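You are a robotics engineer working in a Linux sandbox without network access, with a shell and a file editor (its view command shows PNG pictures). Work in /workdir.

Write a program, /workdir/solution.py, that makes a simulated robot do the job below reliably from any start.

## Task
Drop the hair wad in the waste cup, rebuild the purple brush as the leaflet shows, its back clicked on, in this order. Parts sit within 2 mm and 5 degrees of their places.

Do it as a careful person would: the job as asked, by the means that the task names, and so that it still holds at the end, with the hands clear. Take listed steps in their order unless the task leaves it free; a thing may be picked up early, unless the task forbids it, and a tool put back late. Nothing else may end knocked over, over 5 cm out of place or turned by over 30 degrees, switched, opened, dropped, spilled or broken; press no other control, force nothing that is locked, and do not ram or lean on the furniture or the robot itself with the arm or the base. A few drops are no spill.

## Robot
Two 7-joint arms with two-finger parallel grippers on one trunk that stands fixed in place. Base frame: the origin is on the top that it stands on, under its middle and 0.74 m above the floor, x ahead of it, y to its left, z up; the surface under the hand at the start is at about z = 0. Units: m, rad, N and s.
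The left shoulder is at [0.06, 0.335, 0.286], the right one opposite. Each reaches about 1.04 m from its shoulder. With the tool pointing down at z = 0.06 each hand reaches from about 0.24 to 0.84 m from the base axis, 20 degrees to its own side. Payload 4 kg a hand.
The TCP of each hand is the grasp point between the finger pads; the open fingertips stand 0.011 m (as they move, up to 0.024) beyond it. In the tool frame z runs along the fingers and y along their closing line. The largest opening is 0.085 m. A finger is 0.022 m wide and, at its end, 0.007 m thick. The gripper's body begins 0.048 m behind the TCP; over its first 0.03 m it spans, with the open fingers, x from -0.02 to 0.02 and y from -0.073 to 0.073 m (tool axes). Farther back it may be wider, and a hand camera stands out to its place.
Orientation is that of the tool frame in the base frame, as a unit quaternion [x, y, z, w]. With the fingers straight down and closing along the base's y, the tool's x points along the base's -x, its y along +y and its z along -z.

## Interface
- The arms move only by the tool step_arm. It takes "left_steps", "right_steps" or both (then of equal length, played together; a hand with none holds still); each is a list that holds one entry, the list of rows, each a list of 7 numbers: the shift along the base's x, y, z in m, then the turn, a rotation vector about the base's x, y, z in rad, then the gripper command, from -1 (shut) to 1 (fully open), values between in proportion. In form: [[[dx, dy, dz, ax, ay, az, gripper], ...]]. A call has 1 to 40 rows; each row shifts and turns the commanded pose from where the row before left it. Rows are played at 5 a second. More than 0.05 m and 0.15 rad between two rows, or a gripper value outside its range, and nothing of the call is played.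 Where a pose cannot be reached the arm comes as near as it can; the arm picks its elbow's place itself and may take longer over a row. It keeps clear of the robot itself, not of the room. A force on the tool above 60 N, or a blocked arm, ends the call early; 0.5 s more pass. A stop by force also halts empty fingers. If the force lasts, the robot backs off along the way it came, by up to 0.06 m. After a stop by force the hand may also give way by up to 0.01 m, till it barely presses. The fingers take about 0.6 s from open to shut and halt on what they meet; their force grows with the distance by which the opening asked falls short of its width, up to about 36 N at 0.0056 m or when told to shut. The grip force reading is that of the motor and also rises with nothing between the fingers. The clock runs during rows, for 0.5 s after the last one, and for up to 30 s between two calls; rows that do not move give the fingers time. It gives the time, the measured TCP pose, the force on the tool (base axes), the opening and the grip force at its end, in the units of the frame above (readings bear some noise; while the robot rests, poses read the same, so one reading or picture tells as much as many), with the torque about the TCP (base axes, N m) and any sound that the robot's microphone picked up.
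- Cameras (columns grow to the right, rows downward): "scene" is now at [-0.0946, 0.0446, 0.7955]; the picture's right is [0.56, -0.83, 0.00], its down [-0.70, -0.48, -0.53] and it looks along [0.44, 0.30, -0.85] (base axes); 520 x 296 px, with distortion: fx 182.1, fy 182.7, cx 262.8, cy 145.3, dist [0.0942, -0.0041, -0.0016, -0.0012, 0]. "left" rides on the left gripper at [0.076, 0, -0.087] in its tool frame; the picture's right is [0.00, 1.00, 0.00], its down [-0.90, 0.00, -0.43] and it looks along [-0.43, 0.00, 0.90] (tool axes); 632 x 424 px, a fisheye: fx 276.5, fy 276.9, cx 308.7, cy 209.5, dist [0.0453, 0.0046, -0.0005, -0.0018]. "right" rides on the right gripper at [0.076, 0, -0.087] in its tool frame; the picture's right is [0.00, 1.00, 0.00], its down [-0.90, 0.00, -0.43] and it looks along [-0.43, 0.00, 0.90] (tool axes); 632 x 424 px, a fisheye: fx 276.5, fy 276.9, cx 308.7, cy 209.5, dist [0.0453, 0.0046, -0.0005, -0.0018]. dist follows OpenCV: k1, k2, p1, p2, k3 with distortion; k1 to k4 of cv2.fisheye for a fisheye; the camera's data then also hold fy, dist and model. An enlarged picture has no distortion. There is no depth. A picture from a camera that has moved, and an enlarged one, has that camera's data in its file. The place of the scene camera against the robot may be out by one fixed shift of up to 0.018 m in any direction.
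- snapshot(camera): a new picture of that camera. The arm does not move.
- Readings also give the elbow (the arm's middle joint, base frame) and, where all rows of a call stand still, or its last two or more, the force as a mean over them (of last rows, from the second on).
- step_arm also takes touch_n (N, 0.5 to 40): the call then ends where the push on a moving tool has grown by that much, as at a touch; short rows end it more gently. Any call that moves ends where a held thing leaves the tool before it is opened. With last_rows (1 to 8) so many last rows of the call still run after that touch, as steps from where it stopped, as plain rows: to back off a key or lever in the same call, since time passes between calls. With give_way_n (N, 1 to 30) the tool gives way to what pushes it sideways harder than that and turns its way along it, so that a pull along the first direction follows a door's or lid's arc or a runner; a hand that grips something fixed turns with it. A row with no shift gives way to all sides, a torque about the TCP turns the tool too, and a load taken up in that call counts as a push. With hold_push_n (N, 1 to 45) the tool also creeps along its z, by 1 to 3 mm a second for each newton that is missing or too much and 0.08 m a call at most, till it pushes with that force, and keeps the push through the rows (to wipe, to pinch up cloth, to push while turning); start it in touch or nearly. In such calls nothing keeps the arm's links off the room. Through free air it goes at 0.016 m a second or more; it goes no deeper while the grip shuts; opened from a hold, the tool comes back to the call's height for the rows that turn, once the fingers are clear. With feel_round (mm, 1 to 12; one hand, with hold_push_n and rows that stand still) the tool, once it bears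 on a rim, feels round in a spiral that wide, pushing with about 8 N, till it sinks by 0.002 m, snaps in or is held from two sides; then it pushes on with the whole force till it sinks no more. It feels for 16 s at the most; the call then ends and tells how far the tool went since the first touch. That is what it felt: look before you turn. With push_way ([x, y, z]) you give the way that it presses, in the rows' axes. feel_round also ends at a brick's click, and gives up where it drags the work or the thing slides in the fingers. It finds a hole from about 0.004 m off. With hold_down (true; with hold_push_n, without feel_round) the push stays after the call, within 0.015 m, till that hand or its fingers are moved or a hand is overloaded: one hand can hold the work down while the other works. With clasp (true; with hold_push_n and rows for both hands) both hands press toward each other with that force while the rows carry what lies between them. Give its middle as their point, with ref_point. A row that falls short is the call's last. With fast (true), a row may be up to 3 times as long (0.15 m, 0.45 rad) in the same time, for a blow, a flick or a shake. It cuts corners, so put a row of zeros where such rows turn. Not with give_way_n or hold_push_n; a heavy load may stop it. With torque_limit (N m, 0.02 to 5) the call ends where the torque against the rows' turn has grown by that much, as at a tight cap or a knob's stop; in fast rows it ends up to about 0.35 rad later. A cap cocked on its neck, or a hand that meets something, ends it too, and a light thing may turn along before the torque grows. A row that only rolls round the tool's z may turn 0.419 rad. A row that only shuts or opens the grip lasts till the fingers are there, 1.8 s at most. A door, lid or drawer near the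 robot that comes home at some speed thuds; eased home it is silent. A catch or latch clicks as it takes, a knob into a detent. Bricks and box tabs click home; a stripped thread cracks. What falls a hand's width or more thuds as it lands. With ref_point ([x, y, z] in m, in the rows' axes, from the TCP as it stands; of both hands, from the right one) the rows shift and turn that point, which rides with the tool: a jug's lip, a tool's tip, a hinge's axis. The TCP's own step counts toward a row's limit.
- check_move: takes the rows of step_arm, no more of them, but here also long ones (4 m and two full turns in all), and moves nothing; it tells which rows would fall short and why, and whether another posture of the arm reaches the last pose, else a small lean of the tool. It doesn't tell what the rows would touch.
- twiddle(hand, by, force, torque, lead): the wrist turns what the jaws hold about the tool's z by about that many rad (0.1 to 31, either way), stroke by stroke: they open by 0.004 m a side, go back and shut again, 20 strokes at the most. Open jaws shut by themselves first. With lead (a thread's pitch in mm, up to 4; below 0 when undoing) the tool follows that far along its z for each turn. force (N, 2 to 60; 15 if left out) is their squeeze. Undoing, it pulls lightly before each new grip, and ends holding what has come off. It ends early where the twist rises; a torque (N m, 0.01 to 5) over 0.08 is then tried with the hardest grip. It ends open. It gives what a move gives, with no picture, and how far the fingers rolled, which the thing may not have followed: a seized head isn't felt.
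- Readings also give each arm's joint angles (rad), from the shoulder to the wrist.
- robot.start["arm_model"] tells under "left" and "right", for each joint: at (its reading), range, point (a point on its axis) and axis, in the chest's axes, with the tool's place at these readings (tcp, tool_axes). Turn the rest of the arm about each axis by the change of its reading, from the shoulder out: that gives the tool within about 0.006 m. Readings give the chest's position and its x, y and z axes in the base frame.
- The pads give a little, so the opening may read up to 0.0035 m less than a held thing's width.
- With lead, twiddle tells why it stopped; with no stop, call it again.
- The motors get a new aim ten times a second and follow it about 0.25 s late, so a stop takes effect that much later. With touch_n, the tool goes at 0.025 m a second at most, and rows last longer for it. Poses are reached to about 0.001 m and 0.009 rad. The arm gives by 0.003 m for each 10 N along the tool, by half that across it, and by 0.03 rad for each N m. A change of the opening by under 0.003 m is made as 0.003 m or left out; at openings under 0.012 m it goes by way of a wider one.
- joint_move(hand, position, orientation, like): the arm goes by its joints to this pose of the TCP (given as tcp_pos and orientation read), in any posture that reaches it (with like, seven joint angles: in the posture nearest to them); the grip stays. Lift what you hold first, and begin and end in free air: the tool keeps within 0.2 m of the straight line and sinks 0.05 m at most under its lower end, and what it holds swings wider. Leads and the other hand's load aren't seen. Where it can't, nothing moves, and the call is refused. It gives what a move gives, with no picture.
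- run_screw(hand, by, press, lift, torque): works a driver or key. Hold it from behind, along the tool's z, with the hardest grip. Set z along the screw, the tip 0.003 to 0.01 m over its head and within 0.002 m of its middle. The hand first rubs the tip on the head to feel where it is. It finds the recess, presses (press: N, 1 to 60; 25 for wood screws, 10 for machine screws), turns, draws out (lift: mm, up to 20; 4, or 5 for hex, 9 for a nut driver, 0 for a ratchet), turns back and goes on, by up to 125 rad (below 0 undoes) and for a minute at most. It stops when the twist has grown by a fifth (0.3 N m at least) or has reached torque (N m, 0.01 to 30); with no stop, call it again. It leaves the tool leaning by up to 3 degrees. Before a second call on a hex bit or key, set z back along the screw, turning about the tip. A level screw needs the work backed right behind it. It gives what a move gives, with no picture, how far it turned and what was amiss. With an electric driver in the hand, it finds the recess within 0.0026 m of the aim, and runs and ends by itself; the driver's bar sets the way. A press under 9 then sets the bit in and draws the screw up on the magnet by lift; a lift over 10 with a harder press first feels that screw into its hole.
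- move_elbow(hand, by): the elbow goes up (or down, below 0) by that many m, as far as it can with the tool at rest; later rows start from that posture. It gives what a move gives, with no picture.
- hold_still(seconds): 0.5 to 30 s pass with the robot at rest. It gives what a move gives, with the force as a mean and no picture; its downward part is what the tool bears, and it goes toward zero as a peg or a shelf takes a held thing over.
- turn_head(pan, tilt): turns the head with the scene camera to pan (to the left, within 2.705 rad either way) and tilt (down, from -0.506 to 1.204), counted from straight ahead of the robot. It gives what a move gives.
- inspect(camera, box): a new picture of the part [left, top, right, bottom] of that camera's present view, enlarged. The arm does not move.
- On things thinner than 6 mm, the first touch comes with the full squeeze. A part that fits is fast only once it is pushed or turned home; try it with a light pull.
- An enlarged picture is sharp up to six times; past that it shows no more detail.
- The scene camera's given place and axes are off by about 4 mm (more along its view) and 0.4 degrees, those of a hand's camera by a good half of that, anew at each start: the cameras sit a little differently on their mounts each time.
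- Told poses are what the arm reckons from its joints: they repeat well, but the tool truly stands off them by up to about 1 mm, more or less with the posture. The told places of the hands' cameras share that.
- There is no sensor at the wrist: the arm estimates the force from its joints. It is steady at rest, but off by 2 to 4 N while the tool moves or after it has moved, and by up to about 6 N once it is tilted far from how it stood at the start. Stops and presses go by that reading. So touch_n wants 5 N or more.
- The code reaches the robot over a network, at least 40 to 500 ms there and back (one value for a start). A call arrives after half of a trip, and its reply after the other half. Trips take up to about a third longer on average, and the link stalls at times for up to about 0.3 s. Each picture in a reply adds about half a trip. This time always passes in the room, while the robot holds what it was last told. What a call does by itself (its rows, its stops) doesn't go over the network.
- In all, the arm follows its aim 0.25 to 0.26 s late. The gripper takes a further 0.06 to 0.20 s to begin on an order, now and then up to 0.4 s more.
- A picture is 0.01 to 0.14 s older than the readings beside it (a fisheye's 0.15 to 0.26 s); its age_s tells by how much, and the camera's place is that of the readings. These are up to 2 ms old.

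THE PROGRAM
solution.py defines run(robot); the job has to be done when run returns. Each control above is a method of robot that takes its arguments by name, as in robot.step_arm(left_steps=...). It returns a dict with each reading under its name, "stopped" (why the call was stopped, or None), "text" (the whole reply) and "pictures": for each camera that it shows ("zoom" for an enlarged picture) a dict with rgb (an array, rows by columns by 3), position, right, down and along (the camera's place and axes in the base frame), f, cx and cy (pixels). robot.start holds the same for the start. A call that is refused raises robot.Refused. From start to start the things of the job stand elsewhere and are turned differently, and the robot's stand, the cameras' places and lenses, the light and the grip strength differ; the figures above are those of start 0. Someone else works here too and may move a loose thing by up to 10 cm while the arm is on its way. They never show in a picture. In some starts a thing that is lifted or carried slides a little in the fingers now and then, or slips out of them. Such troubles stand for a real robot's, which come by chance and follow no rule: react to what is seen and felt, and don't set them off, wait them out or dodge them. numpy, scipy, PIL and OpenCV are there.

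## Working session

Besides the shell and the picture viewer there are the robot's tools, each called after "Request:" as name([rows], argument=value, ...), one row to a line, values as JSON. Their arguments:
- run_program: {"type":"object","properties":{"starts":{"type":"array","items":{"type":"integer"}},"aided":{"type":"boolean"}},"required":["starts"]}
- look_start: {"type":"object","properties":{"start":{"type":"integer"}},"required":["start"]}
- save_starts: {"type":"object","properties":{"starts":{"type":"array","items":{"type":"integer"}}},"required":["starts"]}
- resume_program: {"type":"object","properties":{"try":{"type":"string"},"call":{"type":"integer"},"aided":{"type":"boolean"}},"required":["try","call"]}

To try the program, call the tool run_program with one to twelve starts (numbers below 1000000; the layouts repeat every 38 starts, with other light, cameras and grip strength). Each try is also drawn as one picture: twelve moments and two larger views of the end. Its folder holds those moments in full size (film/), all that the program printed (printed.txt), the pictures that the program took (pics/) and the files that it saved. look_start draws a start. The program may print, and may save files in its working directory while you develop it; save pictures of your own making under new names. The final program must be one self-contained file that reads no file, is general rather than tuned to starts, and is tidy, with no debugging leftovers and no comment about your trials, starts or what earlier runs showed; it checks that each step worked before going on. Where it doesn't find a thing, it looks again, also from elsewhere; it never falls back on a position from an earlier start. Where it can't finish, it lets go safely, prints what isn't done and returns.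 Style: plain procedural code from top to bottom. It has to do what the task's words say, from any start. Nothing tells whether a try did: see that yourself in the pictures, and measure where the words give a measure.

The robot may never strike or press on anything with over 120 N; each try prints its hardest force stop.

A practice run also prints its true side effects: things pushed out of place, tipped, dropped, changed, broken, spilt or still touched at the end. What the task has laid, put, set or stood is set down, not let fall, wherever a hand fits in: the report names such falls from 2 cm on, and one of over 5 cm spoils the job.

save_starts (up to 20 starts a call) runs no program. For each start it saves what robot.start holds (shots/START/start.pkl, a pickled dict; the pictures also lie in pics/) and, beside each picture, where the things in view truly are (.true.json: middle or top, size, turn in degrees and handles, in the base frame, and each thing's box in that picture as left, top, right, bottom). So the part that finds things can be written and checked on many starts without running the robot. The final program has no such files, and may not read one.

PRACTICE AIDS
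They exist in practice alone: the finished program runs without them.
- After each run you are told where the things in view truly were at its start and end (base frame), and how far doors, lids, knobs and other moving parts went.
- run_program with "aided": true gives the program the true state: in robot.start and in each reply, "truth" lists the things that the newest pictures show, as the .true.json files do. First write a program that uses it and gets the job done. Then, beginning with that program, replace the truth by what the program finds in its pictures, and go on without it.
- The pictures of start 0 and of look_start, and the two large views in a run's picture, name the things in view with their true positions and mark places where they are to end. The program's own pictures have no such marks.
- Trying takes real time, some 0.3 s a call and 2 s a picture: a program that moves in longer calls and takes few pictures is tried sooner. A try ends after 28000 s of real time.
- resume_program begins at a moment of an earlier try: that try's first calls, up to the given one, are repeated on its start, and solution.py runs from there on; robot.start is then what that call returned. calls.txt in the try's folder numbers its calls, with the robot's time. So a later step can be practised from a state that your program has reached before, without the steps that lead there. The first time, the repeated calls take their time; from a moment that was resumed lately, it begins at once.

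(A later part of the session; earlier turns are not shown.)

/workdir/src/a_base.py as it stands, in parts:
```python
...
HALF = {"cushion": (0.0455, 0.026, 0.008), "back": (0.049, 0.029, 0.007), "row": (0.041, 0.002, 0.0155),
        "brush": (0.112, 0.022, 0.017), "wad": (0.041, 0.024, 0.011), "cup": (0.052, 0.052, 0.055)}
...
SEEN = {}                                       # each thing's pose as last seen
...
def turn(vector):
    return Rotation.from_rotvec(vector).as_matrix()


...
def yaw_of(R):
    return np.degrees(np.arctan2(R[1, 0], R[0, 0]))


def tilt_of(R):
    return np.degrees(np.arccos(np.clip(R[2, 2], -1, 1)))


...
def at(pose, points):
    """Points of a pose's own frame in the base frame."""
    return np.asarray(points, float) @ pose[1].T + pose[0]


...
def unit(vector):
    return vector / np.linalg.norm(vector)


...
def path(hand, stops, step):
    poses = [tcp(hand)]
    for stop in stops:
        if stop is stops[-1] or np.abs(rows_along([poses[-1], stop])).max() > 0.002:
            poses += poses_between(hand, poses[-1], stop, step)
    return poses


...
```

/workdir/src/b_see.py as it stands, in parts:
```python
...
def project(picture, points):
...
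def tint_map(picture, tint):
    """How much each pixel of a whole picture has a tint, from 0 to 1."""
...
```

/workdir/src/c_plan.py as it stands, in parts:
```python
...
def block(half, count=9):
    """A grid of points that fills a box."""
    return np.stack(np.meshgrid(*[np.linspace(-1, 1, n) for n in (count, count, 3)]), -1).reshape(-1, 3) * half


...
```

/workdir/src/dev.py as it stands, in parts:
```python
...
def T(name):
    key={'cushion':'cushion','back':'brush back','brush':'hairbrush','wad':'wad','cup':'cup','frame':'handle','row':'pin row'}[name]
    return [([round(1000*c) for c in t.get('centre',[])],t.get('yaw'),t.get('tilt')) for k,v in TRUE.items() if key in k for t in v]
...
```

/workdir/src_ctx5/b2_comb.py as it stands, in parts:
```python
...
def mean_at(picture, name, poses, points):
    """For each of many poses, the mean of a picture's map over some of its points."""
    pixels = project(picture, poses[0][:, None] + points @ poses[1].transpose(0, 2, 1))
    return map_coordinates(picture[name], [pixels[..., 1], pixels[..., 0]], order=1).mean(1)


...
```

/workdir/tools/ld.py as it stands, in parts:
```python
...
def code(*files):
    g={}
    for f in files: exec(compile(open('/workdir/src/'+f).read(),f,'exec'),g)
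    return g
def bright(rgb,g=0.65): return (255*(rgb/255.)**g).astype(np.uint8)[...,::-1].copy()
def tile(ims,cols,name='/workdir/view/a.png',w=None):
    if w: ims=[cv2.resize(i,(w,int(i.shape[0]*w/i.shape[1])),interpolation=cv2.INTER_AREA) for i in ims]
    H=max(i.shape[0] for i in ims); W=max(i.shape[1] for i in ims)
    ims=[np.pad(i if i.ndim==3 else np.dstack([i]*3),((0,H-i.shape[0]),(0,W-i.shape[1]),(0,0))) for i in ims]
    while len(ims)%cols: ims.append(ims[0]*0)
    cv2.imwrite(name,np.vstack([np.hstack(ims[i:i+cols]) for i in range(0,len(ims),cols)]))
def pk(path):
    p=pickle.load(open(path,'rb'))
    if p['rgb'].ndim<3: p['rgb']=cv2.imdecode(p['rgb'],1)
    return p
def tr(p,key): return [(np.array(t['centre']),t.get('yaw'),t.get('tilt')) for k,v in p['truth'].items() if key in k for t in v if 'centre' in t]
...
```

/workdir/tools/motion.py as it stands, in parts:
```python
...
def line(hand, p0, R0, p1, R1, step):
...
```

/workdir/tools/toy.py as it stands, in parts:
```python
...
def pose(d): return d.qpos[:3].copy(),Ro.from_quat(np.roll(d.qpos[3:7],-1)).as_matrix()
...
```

Request:
resume_program(try="027_start0", call=164, aided=true)

```text
start 0: the program ran to its end; ended at 386 s after 68 calls; force stops 0; side effects: none; picture: runs/028_start0/film.png
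truly, at the start (base frame, m): hair wad middle [0.373, 0.615, 0.051], turned 0.0 degrees; waste cup top [0.33, 0.723, 0.016], turned -90.0 degrees; red brush cushion middle [0.198, 0.26, 0.02], turned 165.0 degrees; pin row middle [0.352, 0.505, 0.027], turned 0.0 degrees; pin row middle [0.352, 0.463, 0.027], turned 0.0 degrees; pin row middle [0.352, 0.421, 0.027], turned 0.0 degrees; pin row middle [0.352, 0.379, 0.027], turned 0.0 degrees; pin row middle [0.352, 0.337, 0.027], turned 0.0 degrees; pin row middle [0.352, 0.295, 0.027], turned 0.0 degrees; pin row middle [0.352, 0.253, 0.027], turned 0.0 degrees; pin row middle [0.352, 0.211, 0.027], turned 0.0 degrees; pin row middle [0.352, 0.169, 0.027], turned 0.0 degrees; pin row middle [0.352, 0.127, 0.027], turned 0.0 degrees; purple brush back middle [0.211, 0.145, 0.019], turned -118.0 degrees; hairbrush middle [0.3, 0.615, 0.029], turned 0.0 degrees; brush leaflet middle [0.578, 0.422, 0.133], turned -91.0 degrees
truly, at the end (base frame, m): hair wad middle [0.373, 0.615, 0.051], turned 0.0 degrees; waste cup top [0.33, 0.723, 0.016], turned -90.0 degrees; red brush cushion middle [0.245, 0.47, 0.04], turned -90.0 degrees; pin row middle [0.428, -0.06, 0.001], turned 0.0 degrees; pin row middle [0.352, 0.463, 0.027], turned 0.0 degrees; pin row middle [0.352, 0.421, 0.027], turned 0.0 degrees; pin row middle [0.352, 0.379, 0.027], turned 0.0 degrees; pin row middle [0.352, 0.337, 0.027], turned 0.0 degrees; pin row middle [0.352, 0.295, 0.027], turned 0.0 degrees; pin row middle [0.352, 0.253, 0.027], turned 0.0 degrees; pin row middle [0.352, 0.211, 0.027], turned 0.0 degrees; pin row middle [0.352, 0.169, 0.027], turned 0.0 degrees; pin row middle [0.352, 0.127, 0.027], turned 0.0 degrees; purple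 brush back middle [0.211, 0.145, 0.019], turned -118.0 degrees; brush leaflet middle [0.578, 0.422, 0.133], turned -91.0 degrees; yellow t-shirt middle [0.153, -0.135, 0.035], its own corners (two of the hem, then the upper outer ends) [[0.073, -0.129, 0.002], [0.152, -0.109, 0.001], [0.171, -0.233, 0.001], [0.093, -0.062, 0.003]], the middle of its top edge [0.246, -0.187, 0.002], 18% lying open
```

```bash
cd /workdir; cut -c1-220 $(ls -d runs/* | tail -1)/log.txt
```

```text
[0.618, 0.52, -0.143, 1.826, -0.005, 0.552, -2.824] [-0.209, -0.04, -0.084, 2.098, -0.005, 1.08, 0.129]
   truth [([427, -29, 1], 0.0, 88)]
  #6 stop stopped in row 10 (right hand): the force on the tool change [0.4302, 0.2001, 0.1993] 0.0852 0.0111
pins ends [0, -0.004, 0] -0.0025 touch tip z 0.0001 [1.4, 0.0, 0.1] [0.5, 1.0, -1.3] w 0.0756 [0.3, 1.6, 3.1] 0.0152 after 0.0756
   truth [([426, -30, 30], 0.0, 88)]
   truth [([427, -29, 1], 0.0, 88)]
  #17 stop stopped in row 10 (right hand): the force on the tool change [0.4302, 0.2001, 0.1993] 0.0852 0.0107
pins ends [0.002, -0.004, 0] -0.001 touch tip z -0.0003 [1.7, 0.5, -0.3] [0.9, 1.2, -1.0] w 0.0756 [0.8, 0.6, 4.0] 0.0149 after 0.0756
   truth [([429, -29, 28], 0.0, 88)]
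   truth [([429, -29, 1], 0.0, 88)]
  #28 stop stopped in row 11 (right hand): the force on the tool change [0.4302, 0.2001, 0.1993] 0.0852 0.0109
pins ends [-0.002, -0.004, 0] -0.0035 touch tip z -0.0001 [-0.4, 1.2, -0.6] [1.1, 0.5, -0.9] w 0.0756 [0.4, 0.6, 1.0] 0.0149 after 0.0756
   truth [([428, -30, 31], 0.0, 88)]
   truth [([427, -30, 1], 0.0, 88)]
  #39 stop stopped in row 10 (right hand): the force on the tool change [0.4302, 0.2001, 0.1993] 0.0852 0.011
spine ends [0, 0.008, 0] 0.0 touch tip z -0.0000 [-0.7, 0.6, -0.4] [-0.6, 0.8, -0.7] w 0.0821 [1.4, 0.4, 3.0] 0.0126 after 0.0821
   truth [([427, -30, 30], 0.0, 87)]
   truth [([427, -30, 1], 0.0, 88)]
  #50 stop stopped in row 11 (right hand): the force on the tool change [0.4302, 0.2001, 0.1993] 0.0852 0.0225
  #53 stop stopped in row 3 (right hand): the held thing left the tool; [0.4302, 0.2001, 0.1993] 0.0852 0.0414
across [0, 0, 0] 0.002 touch tip z 0.0002 [0.0, 0.3, 1.4] [-0.5, 0.1, 4.2] w 0.0 [0.0, 0.7, 9.8] 0.0271 after 0.0
   truth [([427, -45, 1], 0.0, 88)]
   truth [([427, -45, 1], 0.0, 88)]
  #61 stop stopped in row 10 (right hand): the force on the tool change [0.4302, 0.2001, 0.1993] 0.0852 0.0224
  #64 stop stopped in row 4 (right hand): the held thing left the tool; [0.4302, 0.2001, 0.1993] 0.0852 0.0454
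across [0, 0, 0] 0.0 touch tip z 0.0001 [0.2, 0.7, -0.4] [0.2, 0.6, -0.6] w 0.0 [1.3, 1.8, 9.0] 0.0272 after 0.0
   truth [([428, -60, 1], 0.0, 88)]
wall {'step_arm': 112, 'snapshot': 20} cpu 1
```

```bash
cd /workdir; grep -H "left the tool" runs/01*/log.txt runs/02[0-4]*/log.txt | cut -c1-200; python3 - <<'E'
import sys; sys.path.insert(0,'/workdir/tools')
from ld import *
import glob
fs=[f for f in sorted(glob.glob('runs/027_start5/p*.pkl')) if 139<=int(f[-7:-4])<=155]
print(fs)
tile([bright(pk(f)['rgb']) for f in fs if int(f[-7:-4])!=142],2,w=630)
E
```

```text
runs/022_start16/log.txt:  #79 stop stopped in row 5 (left hand): the held thing left the tool;  [0.3981, 0.0457, 0.1049] 0.0 0.2502
runs/022_start21/log.txt:  #256 stop stopped in row 7 (left hand): the held thing left the tool;  [0.3645, 0.4385, 0.1056] 0.0 0.2493
runs/022_start22/log.txt:  #38 stop stopped in row 6 (left hand): the held thing left the tool;  [0.382, 0.4299, 0.1048] 0.0 0.2501
runs/022_start8/log.txt:  #207 stop stopped in row 3 (left hand): the held thing left the tool;  [0.3581, 0.3783, 0.0863] 0.0 0.2497
runs/024_start37/log.txt:  #64 stop stopped in row 5 (left hand): the held thing left the tool;  [0.4769, 0.1061, 0.1413] 0.0 0.2511
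runs/024_start37/log.txt:#65 SETBACK in bin_wad stopped in row 5 (left hand): the held thing left the tool; the commanded pose is now the measured one
runs/024_start8/log.txt:  #39 stop stopped in row 4 (left hand): the held thing left the tool;  [0.2497, 0.6143, 0.0715] 0.0 0.25
runs/024_start8/log.txt:  #134 stop stopped in row 9 (right hand): the held thing left the tool; [0.3394, 0.5999, 0.2502] 0.0505 0.1006
runs/024_start8/log.txt:#135 SETBACK in lay_out stopped in row 9 (right hand): the held thing left the tool; the commanded pose is now the measured one
runs/024_start8/log.txt:#135 SETBACK in fit_cushion stopped in row 9 (right hand): the held thing left the tool; the commanded pose is now the measured one
runs/024_start8/log.txt:  #204 stop stopped in row 4 (left hand): the held thing left the tool;  [0.332, 0.4982, 0.1053] 0.0 0.2508
runs/024_start8/log.txt:#205 SETBACK in fit_row stopped in row 4 (left hand): the held thing left the tool; the commanded pose is now the measured one
['runs/027_start5/p139.pkl', 'runs/027_start5/p142.pkl', 'runs/027_start5/p147.pkl', 'runs/027_start5/p151.pkl', 'runs/027_start5/p155.pkl']
```

View /workdir/view/a.png

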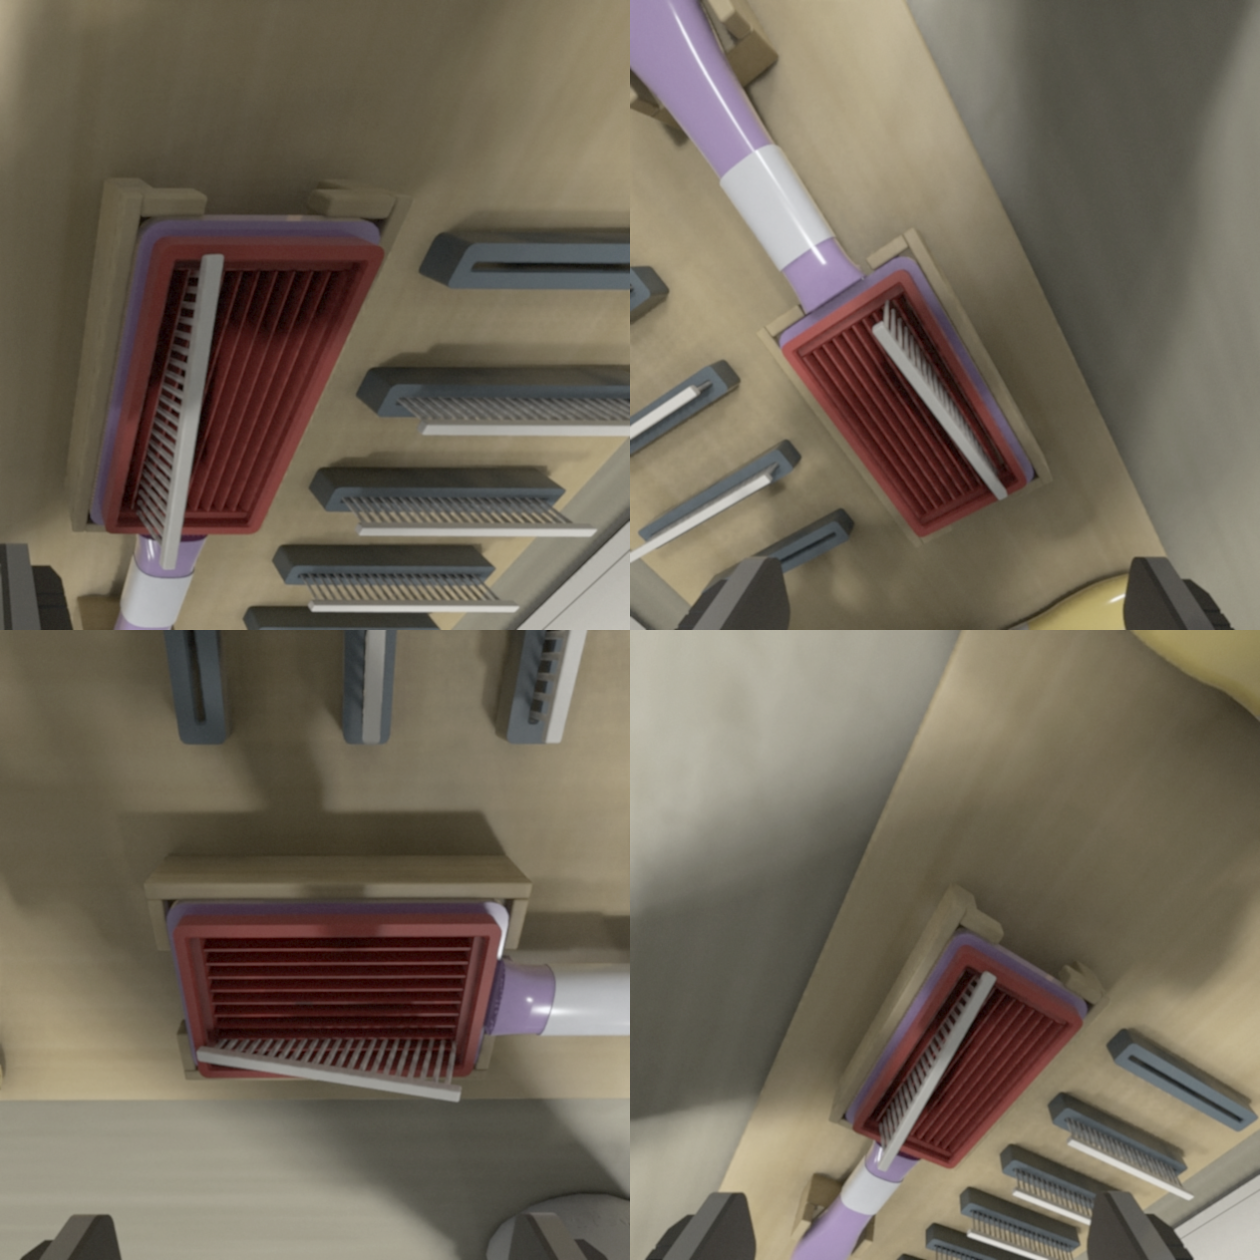

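```bash
cd /workdir; for s in 3 13 11 5 7; do echo == $s; awk '/get_ready/{p=1} /INJECT row|INJECT back/{p=0} p' runs/027_start$s/log.txt | cut -c1-180 | grep -v "put_back\|SETBACK in fit\|follow_board\|!! left\|search back\|lying" | head -$([ $s = 13 ] && echo 62 || echo 22); done
```

```text
== 3
#25 t54 get_ready None
#29 t61 search cushion [244.0 292.0 23.0] y137.0 t0.0 s0.81 T[([242, 293, 20], 136.0, 0)]
#31 t62 fit cushion [242.9 293.4 20.3] y136.0 t0.4 share 1.00 guess [244.0 292.0 23.0] y137.0 t0.0 T[([242, 293, 20], 136.0, 0)]
#31 t62 fit cushion [242.9 293.4 20.3] y136.0 t0.4 share 1.00 guess [242.9 293.4 20.3] y136.0 t0.4 T[([242, 293, 20], 136.0, 0)]
#32 t62 best_grasp cushion of 2: ('left', np.float64(1.4), '[245.9 290.6 43.8] y-44.0 t168.2', 0.068)
#36 t75 close_on left [247.2 289.8 44.6] y-43.9 t168.5 w0.0446 cost 1.4
#38 t0 INJECT cushion 0.44 [231.9 424.0 104.5] y29.9 t175.3
   moved #42 red brush cushion [0.242, 0.293, 0.02] [0.222, 0.391, 0.018] -177.0 16
#42 t86 search cushion [217.2 389.2 11.0] y179.0 t0.0 s0.83 T[([222, 391, 18], -177.0, 16)]
#46 t90 search cushion [218.2 393.2 11.0] y5.0 t0.0 s0.79 T[([222, 391, 18], -177.0, 16)]
#48 t91 fit cushion [222.6 391.8 18.4] y2.7 t15.5 share 1.00 guess [218.2 393.2 11.0] y5.0 t0.0 T[([222, 391, 18], -177.0, 16)]
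#48 t91 fit cushion [218.1 391.6 16.5] y2.9 t19.0 share 0.89 guess [222.6 391.8 18.4] y2.7 t15.5 T[([222, 391, 18], -177.0, 16)]
#48 t91 best_grasp cushion of 2: None
#51 t97 free_spot [0.477 0.021 0.   ]
#55 t103 search cushion [218.1 392.6 11.0] y4.0 t0.0 s0.78 T[([222, 391, 18], -177.0, 16)]
#57 t104 fit cushion [222.8 391.7 18.5] y2.7 t15.4 share 1.00 guess [218.1 392.6 11.0] y4.0 t0.0 T[([222, 391, 18], -177.0, 16)]
#57 t104 fit cushion [218.4 391.5 16.7] y2.8 t19.0 share 0.96 guess [222.8 391.7 18.5] y2.7 t15.4 T[([222, 391, 18], -177.0, 16)]
  #59 check right hand would fall short: row 17, 18, 19, 20, 21, 22 (row 17: the arm would meet the other arm; short by 0.02 m and 0.017 rad; no clear posture reaches the last pose
  #60 check right hand would fall short: row 23, 24, 25, 26, 27, 28 (row 23: the arm would meet the other arm; short by 0.028 m and 0.122 rad; no clear posture reaches the last pos
  #61 check right hand would fall short: row 16, 17, 18, 19, 20, 21, 22 (row 16: the arm would meet the other arm; short by 0.005 m and 0.0 rad; no clear posture reaches the last p
  #62 check right hand would fall short: row 22, 23, 24, 25, 26, 27, 28, 29 (row 22: the arm would meet the other arm; short by 0.011 m and 0.052 rad; no clear posture reaches the 
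  #63 check right hand would fall short: row 17, 18, 19, 20, 21, 22 (row 17: the arm would meet the other arm; short by 0.026 m and 0.017 rad; no clear posture reaches the last pos
== 13
#19 t40 get_ready None
#23 t50 search cushion [246.0 225.0 23.0] y1.0 t0.0 s0.79 T[([245, 225, 20], 0.0, 0)]
#25 t51 fit cushion [244.6 224.7 20.1] y-0.0 t0.5 share 1.00 guess [246.0 225.0 23.0] y1.0 t0.0 T[([245, 225, 20], 0.0, 0)]
#25 t51 fit cushion [244.6 224.7 20.1] y-0.0 t0.5 share 1.00 guess [244.6 224.7 20.1] y-0.0 t0.5 T[([245, 225, 20], 0.0, 0)]
#26 t51 best_grasp cushion of 2: ('left', np.float64(0.6), '[248.7 224.7 43.9] y-0.0 t168.5', 0.068)
#30 t63 close_on left [248.8 224.9 45.7] y-0.0 t169.0 w0.0445 cost 0.6
#32 t0 INJECT cushion 0.35 [244.1 363.0 105.4] y45.1 t171.7
   moved #36 red brush cushion [0.245, 0.225, 0.02] [0.224, 0.289, 0.044] 29.0 40
#36 t72 search cushion [213.0 282.0 23.0] y117.0 t0.0 s0.54 T[([224, 289, 44], 29.0, 40)]
#40 t78 search cushion [225.8 295.1 40.0] y38.0 t0.0 s0.68 T[([224, 289, 44], 29.0, 40)]
#42 t79 fit cushion [227.2 295.5 37.1] y41.6 t25.4 share 0.59 guess [225.8 295.1 40.0] y38.0 t0.0 T[([224, 289, 44], 29.0, 40)]
#42 t79 fit cushion [227.3 295.6 37.2] y41.7 t26.1 share 0.58 guess [227.2 295.5 37.1] y41.6 t25.4 T[([224, 289, 44], 29.0, 40)]
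#43 t79 best_grasp cushion of 2: ('left', np.float64(3.9), '[234.6 292.2 61.1] y-142.1 t161.0', 0.068)
#46 t85 free_spot [ 0.425 -0.029  0.   ]
#50 t89 search cushion [223.3 272.6 23.0] y126.0 t0.0 s0.61 T[([224, 289, 44], 29.0, 40)]
#52 t90 fit cushion [225.5 268.7 21.4] y120.6 t4.2 share 0.59 guess [223.3 272.6 23.0] y126.0 t0.0 T[([224, 289, 44], 29.0, 40)]
#52 t90 fit cushion [225.8 268.9 21.9] y120.1 t3.8 share 0.59 guess [225.5 268.7 21.4] y120.6 t4.2 T[([224, 289, 44], 29.0, 40)]
#54 t94 best_grasp cushion of 392: ('right', np.float64(1.2), '[236.3 248.4 47.8] y120.1 t176.2', 0.068)
#60 SETBACK in close_on the right hand missed its grip
#60 SETBACK in lay_out the right hand missed its grip
#65 t117 search cushion [224.1 296.3 40.0] y45.0 t0.0 s0.71 T[([223, 289, 44], 29.0, 40)]
#69 t122 search cushion [222.1 275.3 23.0] y129.0 t0.0 s0.62 T[([223, 289, 44], 29.0, 40)]
#71 t123 fit cushion [220.5 267.0 8.9] y112.5 t25.0 share 0.54 guess [222.1 275.3 23.0] y129.0 t0.0 T[([223, 289, 44], 29.0, 40)]
#71 t123 fit cushion [219.7 267.0 8.2] y111.8 t23.6 share 0.59 guess [220.5 267.0 8.9] y112.5 t25.0 T[([223, 289, 44], 29.0, 40)]
#71 t123 best_grasp cushion of 2: None
#74 t128 free_spot [ 0.425 -0.029  0.   ]
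#78 t134 search cushion [226.1 298.7 40.0] y45.0 t0.0 s0.71 T[([223, 289, 44], 29.0, 40)]
#82 t139 search cushion [220.1 276.7 23.0] y127.0 t0.0 s0.63 T[([223, 289, 44], 29.0, 40)]
#84 t140 fit cushion [218.1 265.0 5.5] y112.3 t20.5 share 0.61 guess [220.1 276.7 23.0] y127.0 t0.0 T[([223, 289, 44], 29.0, 40)]
#84 t140 fit cushion [218.0 265.6 5.6] y111.3 t21.6 share 0.58 guess [218.1 265.0 5.5] y112.3 t20.5 T[([223, 289, 44], 29.0, 40)]
#85 t143 best_grasp cushion of 392: None
#85 SETBACK in lay_out no room to grip the cushion
#89 t150 search cushion [226.0 298.7 40.0] y46.0 t0.0 s0.72 T[([223, 289, 44], 29.0, 40)]
#93 t155 search cushion [220.0 276.7 23.0] y127.0 t0.0 s0.63 T[([223, 289, 44], 29.0, 40)]
#95 t156 fit cushion [219.0 264.2 5.6] y113.2 t20.1 share 0.55 guess [220.0 276.7 23.0] y127.0 t0.0 T[([223, 289, 44], 29.0, 40)]
#95 t156 fit cushion [219.1 265.0 6.4] y112.0 t20.8 share 0.54 guess [219.0 264.2 5.6] y113.2 t20.1 T[([223, 289, 44], 29.0, 40)]
#99 t162 search cushion [225.4 296.2 40.0] y42.0 t0.0 s0.68 T[([223, 289, 44], 29.0, 40)]
#101 t163 fit cushion [225.6 297.6 32.1] y45.0 t27.6 share 0.55 guess [225.4 296.2 40.0] y42.0 t0.0 T[([223, 289, 44], 29.0, 40)]
#101 t163 fit cushion [225.4 298.4 29.6] y44.6 t27.9 share 0.55 guess [225.6 297.6 32.1] y45.0 t27.6 T[([223, 289, 44], 29.0, 40)]
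#102 t163 best_grasp cushion of 2: ('left', np.float64(3.4), '[232.8 291.8 51.4] y-140.4 t155.6', 0.068)
#105 t170 free_spot [ 0.425 -0.029  0.   ]
#109 t176 search cushion [228.4 283.4 23.0] y17.0 t0.0 s0.65 T[([223, 289, 44], 29.0, 40)]
#111 t177 fit cushion [231.3 283.5 18.0] y12.5 t34.1 share 0.61 guess [228.4 283.4 23.0] y17.0 t0.0 T[([223, 289, 44], 29.0, 40)]
#111 t177 fit cushion [231.5 283.5 18.3] y12.3 t35.6 share 0.59 guess [231.3 283.5 18.0] y12.5 t34.1 T[([223, 289, 44], 29.0, 40)]
#113 t183 best_grasp cushion of 392: ('left', np.float64(3.2), '[205.4 289.0 52.4] y12.3 t144.4', 0.068)
#119 SETBACK in close_on the left hand missed its grip
#119 SETBACK in lay_out the left hand missed its grip
   moved #123 red brush cushion [0.223, 0.289, 0.044] [0.226, 0.28, 0.042] 41.0 36
#123 t197 search cushion [209.5 284.5 23.0] y85.0 t0.0 s0.69 T[([226, 280, 42], 41.0, 36)]
#125 t199 fit cushion [202.5 285.0 10.2] y83.0 t2.7 share 0.32 guess [209.5 284.5 23.0] y85.0 t0.0 T[([226, 280, 42], 41.0, 36)]
#125 t199 fit cushion [195.0 285.9 2.9] y79.3 t4.1 share 0.34 guess [202.5 285.0 10.2] y83.0 t2.7 T[([226, 280, 42], 41.0, 36)]
#129 t204 search cushion [227.5 285.5 23.0] y46.0 t0.0 s0.69 T[([226, 280, 42], 41.0, 36)]
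#131 t205 fit cushion [227.9 284.7 25.0] y44.6 t11.9 share 0.66 guess [227.5 285.5 23.0] y46.0 t0.0 T[([226, 280, 42], 41.0, 36)]
#131 t205 fit cushion [228.1 284.8 26.9] y44.8 t14.4 share 0.66 guess [227.9 284.7 25.0] y44.6 t11.9 T[([226, 280, 42], 41.0, 36)]
#132 t205 best_grasp cushion of 2: ('left', np.float64(4.0), '[236.8 289.0 48.8] y46.6 t154.6', 0.068)
#135 t211 free_spot [ 0.425 -0.029  0.   ]
#139 t217 search cushion [225.1 284.8 23.0] y48.0 t0.0 s0.65 T[([226, 280, 42], 41.0, 36)]
#141 t218 fit cushion [226.8 286.5 23.9] y51.2 t27.6 share 0.61 guess [225.1 284.8 23.0] y48.0 t0.0 T[([226, 280, 42], 41.0, 36)]
#141 t218 fit cushion [227.1 286.7 25.0] y51.5 t29.4 share 0.59 guess [226.8 286.5 23.9] y51.2 t27.6 T[([226, 280, 42], 41.0, 36)]
#143 t224 best_grasp cushion of 392: ('left', np.float64(1.2), '[229.1 278.0 52.2] y48.0 t159.7', 0.068)
#147 t233 close_on left [229.1 278.4 53.1] y47.7 t159.4 w0.0442 cost 1.2
  #151 stop stopped in row 4 (left hand): the force on the tool changed  [0.4245, -0.0458, 0.0572] 0.0442 0.2486
== 11
#22 t47 get_ready None
#26 t51 search cushion [244.0 197.0 23.0] y66.0 t0.0 s0.81 T[([244, 198, 20], 66.0, 0)]
#28 t52 fit cushion [244.3 197.8 20.2] y66.2 t0.3 share 0.99 guess [244.0 197.0 23.0] y66.0 t0.0 T[([244, 198, 20], 66.0, 0)]
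#28 t52 fit cushion [244.3 197.8 20.2] y66.2 t0.3 share 0.99 guess [244.3 197.8 20.2] y66.2 t0.3 T[([244, 198, 20], 66.0, 0)]
#29 t52 best_grasp cushion of 2: ('left', np.float64(0.7), '[242.5 194.0 43.8] y-113.8 t168.3', 0.068)
#33 t65 close_on left [243.0 194.4 44.0] y-113.9 t168.6 w0.0448 cost 0.7
#35 t0 INJECT cushion 0.51 [283.2 333.5 118.5] y5.9 t176.9
   moved #39 red brush cushion [0.244, 0.198, 0.02] [0.26, 0.299, 0.044] -177.0 41
#39 t76 search cushion [250.0 284.0 23.0] y135.0 t0.0 s0.61 T[([260, 299, 44], -177.0, 41)]
#43 t82 search cushion [301.0 286.0 23.0] y89.0 t0.0 s0.44 T[([260, 299, 44], -177.0, 41)]
#47 t86 search cushion [255.0 286.0 23.0] y154.0 t0.0 s0.58 T[([260, 299, 44], -177.0, 41)]
#51 t92 search cushion [252.0 319.0 23.0] y54.0 t0.0 s0.65 T[([260, 299, 44], -177.0, 41)]
#55 t98 search cushion [296.0 299.0 23.0] y92.0 t0.0 s0.45 T[([260, 299, 44], -177.0, 41)]
#59 t106 search cushion [258.0 283.0 23.0] y150.0 t0.0 s0.62 T[([260, 299, 44], -177.0, 41)]
#63 t112 search cushion [258.0 324.0 23.0] y101.0 t0.0 s0.68 T[([260, 299, 44], -177.0, 41)]
#67 t119 search cushion [264.0 299.0 23.0] y6.0 t0.0 s0.64 T[([259, 298, 44], -175.0, 40)]
#71 t125 search cushion [248.0 298.0 23.0] y96.0 t0.0 s0.65 T[([259, 298, 44], -175.0, 40)]
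#73 t126 fit cushion [232.1 294.4 -3.2] y95.4 t4.9 share 0.68 guess [248.0 298.0 23.0] y96.0 t0.0 T[([259, 298, 44], -175.0, 40)]
#73 t126 fit cushion [230.8 294.3 -4.9] y95.3 t6.5 share 0.64 guess [232.1 294.4 -3.2] y95.4 t4.9 T[([259, 298, 44], -175.0, 40)]
#73 t126 best_grasp cushion of 2: None
#76 t131 free_spot [ 0.475 -0.08   0.   ]
#80 t137 search cushion [301.8 305.3 23.0] y94.0 t0.0 s0.45 T[([259, 298, 44], -175.0, 40)]
== 5
#22 t47 get_ready None
#26 t54 search cushion [195.0 232.0 23.0] y164.0 t0.0 s0.76 T[([196, 231, 20], 163.0, 0)]
#28 t55 fit cushion [196.9 231.1 20.5] y163.2 t0.5 share 1.00 guess [195.0 232.0 23.0] y164.0 t0.0 T[([196, 231, 20], 163.0, 0)]
#28 t55 fit cushion [196.9 231.1 20.5] y163.2 t0.5 share 1.00 guess [196.9 231.1 20.5] y163.2 t0.5 T[([196, 231, 20], 163.0, 0)]
#28 t55 best_grasp cushion of 2: None
#31 t59 free_spot [ 0.426 -0.029  0.   ]
#35 t64 search cushion [194.9 232.1 23.0] y164.0 t0.0 s0.75 T[([196, 231, 20], 163.0, 0)]
#37 t65 fit cushion [196.7 231.0 20.4] y163.2 t0.5 share 1.00 guess [194.9 232.1 23.0] y164.0 t0.0 T[([196, 231, 20], 163.0, 0)]
#37 t65 fit cushion [196.7 231.0 20.4] y163.2 t0.5 share 1.00 guess [196.7 231.0 20.4] y163.2 t0.5 T[([196, 231, 20], 163.0, 0)]
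#39 t69 best_grasp cushion of 392: ('right', np.float64(0.0), '[196.5 231.0 44.2] y163.2 t179.5', 0.068)
#45 SETBACK in close_on the right hand missed its grip
#45 SETBACK in lay_out the right hand missed its grip
   moved #50 red brush cushion [0.196, 0.231, 0.02] [0.252, 0.178, 0.02] 166.0 0
#50 t92 search cushion [230.7 182.0 23.0] y164.0 t0.0 s0.67 T[([252, 178, 20], 166.0, 0)]
#54 t100 search cushion [254.7 177.0 23.0] y166.0 t0.0 s0.84 T[([252, 178, 20], 166.0, 0)]
#56 t101 fit cushion [253.1 177.3 20.4] y165.6 t0.3 share 1.00 guess [254.7 177.0 23.0] y166.0 t0.0 T[([252, 178, 20], 166.0, 0)]
#56 t101 fit cushion [253.1 177.3 20.4] y165.6 t0.3 share 1.00 guess [253.1 177.3 20.4] y165.6 t0.3 T[([252, 178, 20], 166.0, 0)]
#57 t101 best_grasp cushion of 2: ('left', np.float64(0.8), '[257.3 176.3 43.8] y-14.4 t167.7', 0.068)
#61 t114 close_on left [257.9 176.0 44.3] y-14.6 t167.6 w0.0445 cost 0.8
#63 t0 INJECT cushion 0.29 [245.7 306.4 105.3] y31.4 t172.3
   moved #67 red brush cushion [0.252, 0.178, 0.02] [0.228, 0.263, 0.02] -165.0 0
#67 t122 search cushion [232.0 263.0 23.0] y14.0 t0.0 s0.82 T[([228, 263, 20], -165.0, 0)]
== 7
#22 t44 get_ready None
#26 t48 search cushion [186.0 244.0 23.0] y52.0 t0.0 s0.67 T[([189, 249, 20], -128.0, 0)]
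#28 t50 fit cushion [189.7 248.7 20.2] y52.1 t0.4 share 1.00 guess [186.0 244.0 23.0] y52.0 t0.0 T[([189, 249, 20], -128.0, 0)]
#28 t50 fit cushion [189.7 248.7 20.2] y52.1 t0.4 share 1.00 guess [189.7 248.7 20.2] y52.1 t0.4 T[([189, 249, 20], -128.0, 0)]
#28 t50 best_grasp cushion of 2: None
#31 t54 free_spot [ 0.425 -0.031  0.   ]
#35 t58 search cushion [185.7 244.7 23.0] y52.0 t0.0 s0.67 T[([189, 249, 20], -128.0, 0)]
#37 t60 fit cushion [189.4 248.7 20.2] y52.1 t0.4 share 1.00 guess [185.7 244.7 23.0] y52.0 t0.0 T[([189, 249, 20], -128.0, 0)]
#37 t60 fit cushion [189.4 248.7 20.2] y52.1 t0.4 share 1.00 guess [189.4 248.7 20.2] y52.1 t0.4 T[([189, 249, 20], -128.0, 0)]
#39 t63 best_grasp cushion of 392: ('right', np.float64(0.0), '[189.4 248.6 44.3] y52.1 t179.6', 0.068)
#43 t74 close_on right [189.5 248.8 45.6] y52.2 t179.5 w0.0448 cost 0.0
#45 t0 INJECT cushion 0.23 [263.1 107.8 99.4] y71.1 t179.8
#45 SETBACK in lay_out injected drop
   moved #50 red brush cushion [0.189, 0.249, 0.02] [0.254, 0.124, 0.026] -104.0 18
#50 t85 search cushion None s0.25 T[([254, 124, 26], -104.0, 18)]
#53 t89 search cushion [253.0 125.0 23.0] y76.0 t0.0 s0.64 T[([254, 124, 26], -104.0, 18)]
#57 t93 search cushion [255.0 125.0 23.0] y76.0 t0.0 s0.77 T[([254, 124, 26], -104.0, 18)]
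#59 t94 fit cushion [254.5 124.1 25.8] y75.9 t17.8 share 1.00 guess [255.0 125.0 23.0] y76.0 t0.0 T[([254, 124, 26], -104.0, 18)]
#59 t94 fit cushion [254.5 124.1 25.9] y75.9 t18.1 share 1.00 guess [254.5 124.1 25.8] y75.9 t17.8 T[([254, 124, 26], -104.0, 18)]
#60 t94 best_grasp cushion of 2: ('left', np.float64(2.1), '[260.5 118.2 48.5] y-107.9 t158.4', 0.068)
#63 t98 free_spot [ 0.425 -0.031  0.   ]
#67 t102 search cushion [255.5 124.1 23.0] y74.0 t0.0 s0.77 T[([254, 124, 26], -104.0, 18)]
```

```bash
cd /workdir
cat > tools/t15.py <<'E'
import sys,time; sys.path.insert(0,'/workdir/tools')
from ld import *
globals().update(code('a_base.py','b_see.py','b2_comb.py','c_plan.py'))
def evolve2(rate, poses, spread, rounds):
    random = np.random.default_rng(0)
    for shrink in 0.85 ** np.arange(rounds):
        scores = rate(poses)
        best = np.argsort(-scores)[np.arange(2000) % 100]
        change = random.normal(size=(2000, 6)) * spread * shrink * (random.random((2000, 6)) < 0.5)
        change[:100] = 0
        poses = poses[0][best] + (poses[1][best] @ change[:, :3, None])[..., 0], poses[1][best] @ turn(change[:, 3:])
    return poses, scores.max()
def solid(pictures,name,near):
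    tint={'wad':'hair','cushion':'red','back':'purple'}[name]; half=np.array(HALF[name])
    points=block(half,5); points=points[np.abs(points/half).max(1)>0.99]*(1-0.001/half)
    if name=='cushion': points[points[:,2]<-0.001]*=[0.9,0.76,1]
    maps=[dict(p,evidence=cv2.GaussianBlur(tint_map(p,tint),(0,0),1.5)-TH) for p in pictures]
    def rate(poses):
        s=0
        for p in maps:
            area=np.abs(unit(near-p['position'])@poses[1])@(half.min()/half)
            s=s+area*mean_at(p,'evidence',poses,points)
        return s/len(maps)
    g=np.random.default_rng(0).uniform(-1,1,(10000,6))*[0.03,0.03,0.025,np.pi,0.9,np.pi/2]
    poses,s=evolve2(rate,(near+g[:,:3],Rotation.from_euler('ZYX',g[:,3:]).as_matrix()),[0.006,0.006,0.006,0.3,0.2,0.2],16)
    return (poses[0][0],poses[1][0]),s
TH=float(sys.argv[1])
cases=[('026_start2','wad',[114,118,122]),('026_start37','wad',[93,97,101]),('026_start25','wad',[101,105]),('026_start25','wad',[134,138,142]),('026_start17','wad',[129,133,136]),('026_start33','wad',[99,103]),('025_start2','wad',[138,142,146]),
 ('027_start13','cushion',[36,40,50]),('027_start11','cushion',[39,43,51]),('027_start3','cushion',[42,46,55])]
ims=[]
for d,name,ns in cases:
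    ps=[pk(f'runs/{d}/p{n:03d}.pkl') for n in ns]; SEEN.update(ps[-1]['seen']); T=tr(ps[-1],name)[0]; near=np.r_[T[0][:2]+0.008,0.03]
    t0=time.time(); pose,s=solid(ps,name,near)
    print(d,name,'%.1fs s%.2f'%(time.time()-t0,s),np.round((pose[0]-T[0])*1000,1),'yaw %.0f'%((yaw_of(pose[1])-T[1]+90)%180-90),'tilt %.0f'%tilt_of(pose[1]),T[2])
    for p in (ps+ps)[:3]:
        im=bright(p['rgb']); c=block(HALF[name],2).reshape(2,2,3,3)[:,:,::2].reshape(-1,3); q=project(p,at(pose,c)); u,v=np.clip(np.int32(q.mean(0)),100,[530,324])
        im=cv2.resize(im[v-100:v+100,u-100:u+100],(320,320),interpolation=cv2.INTER_CUBIC); q=(q-[u-100,v-100]+.5)*1.6-.5
        for i in range(8):
            for j in range(i):
                if np.sum(c[i]!=c[j])==1: cv2.line(im,tuple(np.int32(q[i]*16)),tuple(np.int32(q[j]*16)),(0,255,0),1,cv2.LINE_AA,4)
        ims.append(im)
tile(ims,6,w=260)
E
python3 tools/t15.py 0.4
```

```text
026_start2 wad 1.0s s0.26 [  4.2   2.6 -33.9] yaw -17 tilt 70 2
026_start37 wad 1.0s s0.21 [  2.3  -2.9 -42.5] yaw 30 tilt 70 68
026_start25 wad 0.6s s0.42 [-15.   -8.3 -41. ] yaw 3 tilt 32 156
026_start25 wad 0.9s s0.35 [  3.6   2.1 -22.1] yaw -1 tilt 56 152
026_start17 wad 1.0s s0.21 [  2.8 -12.8 -48.3] yaw 14 tilt 65 94
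026_start33 wad 0.6s s0.39 [ -3.6  -3.1 -37.6] yaw 15 tilt 46 16
025_start2 wad 1.4s s0.23 [ -3.9  -1.3 -16.9] yaw 6 tilt 87 70
027_start13 cushion 1.0s s0.35 [-1.9 -0.6 -4.1] yaw -0 tilt 41 40
027_start11 cushion 1.0s s0.40 [-0.8 -0.6 -1.5] yaw -1 tilt 42 41
027_start3 cushion 1.1s s0.55 [-26.8  -6.6 -48. ] yaw -4 tilt 12 16
```

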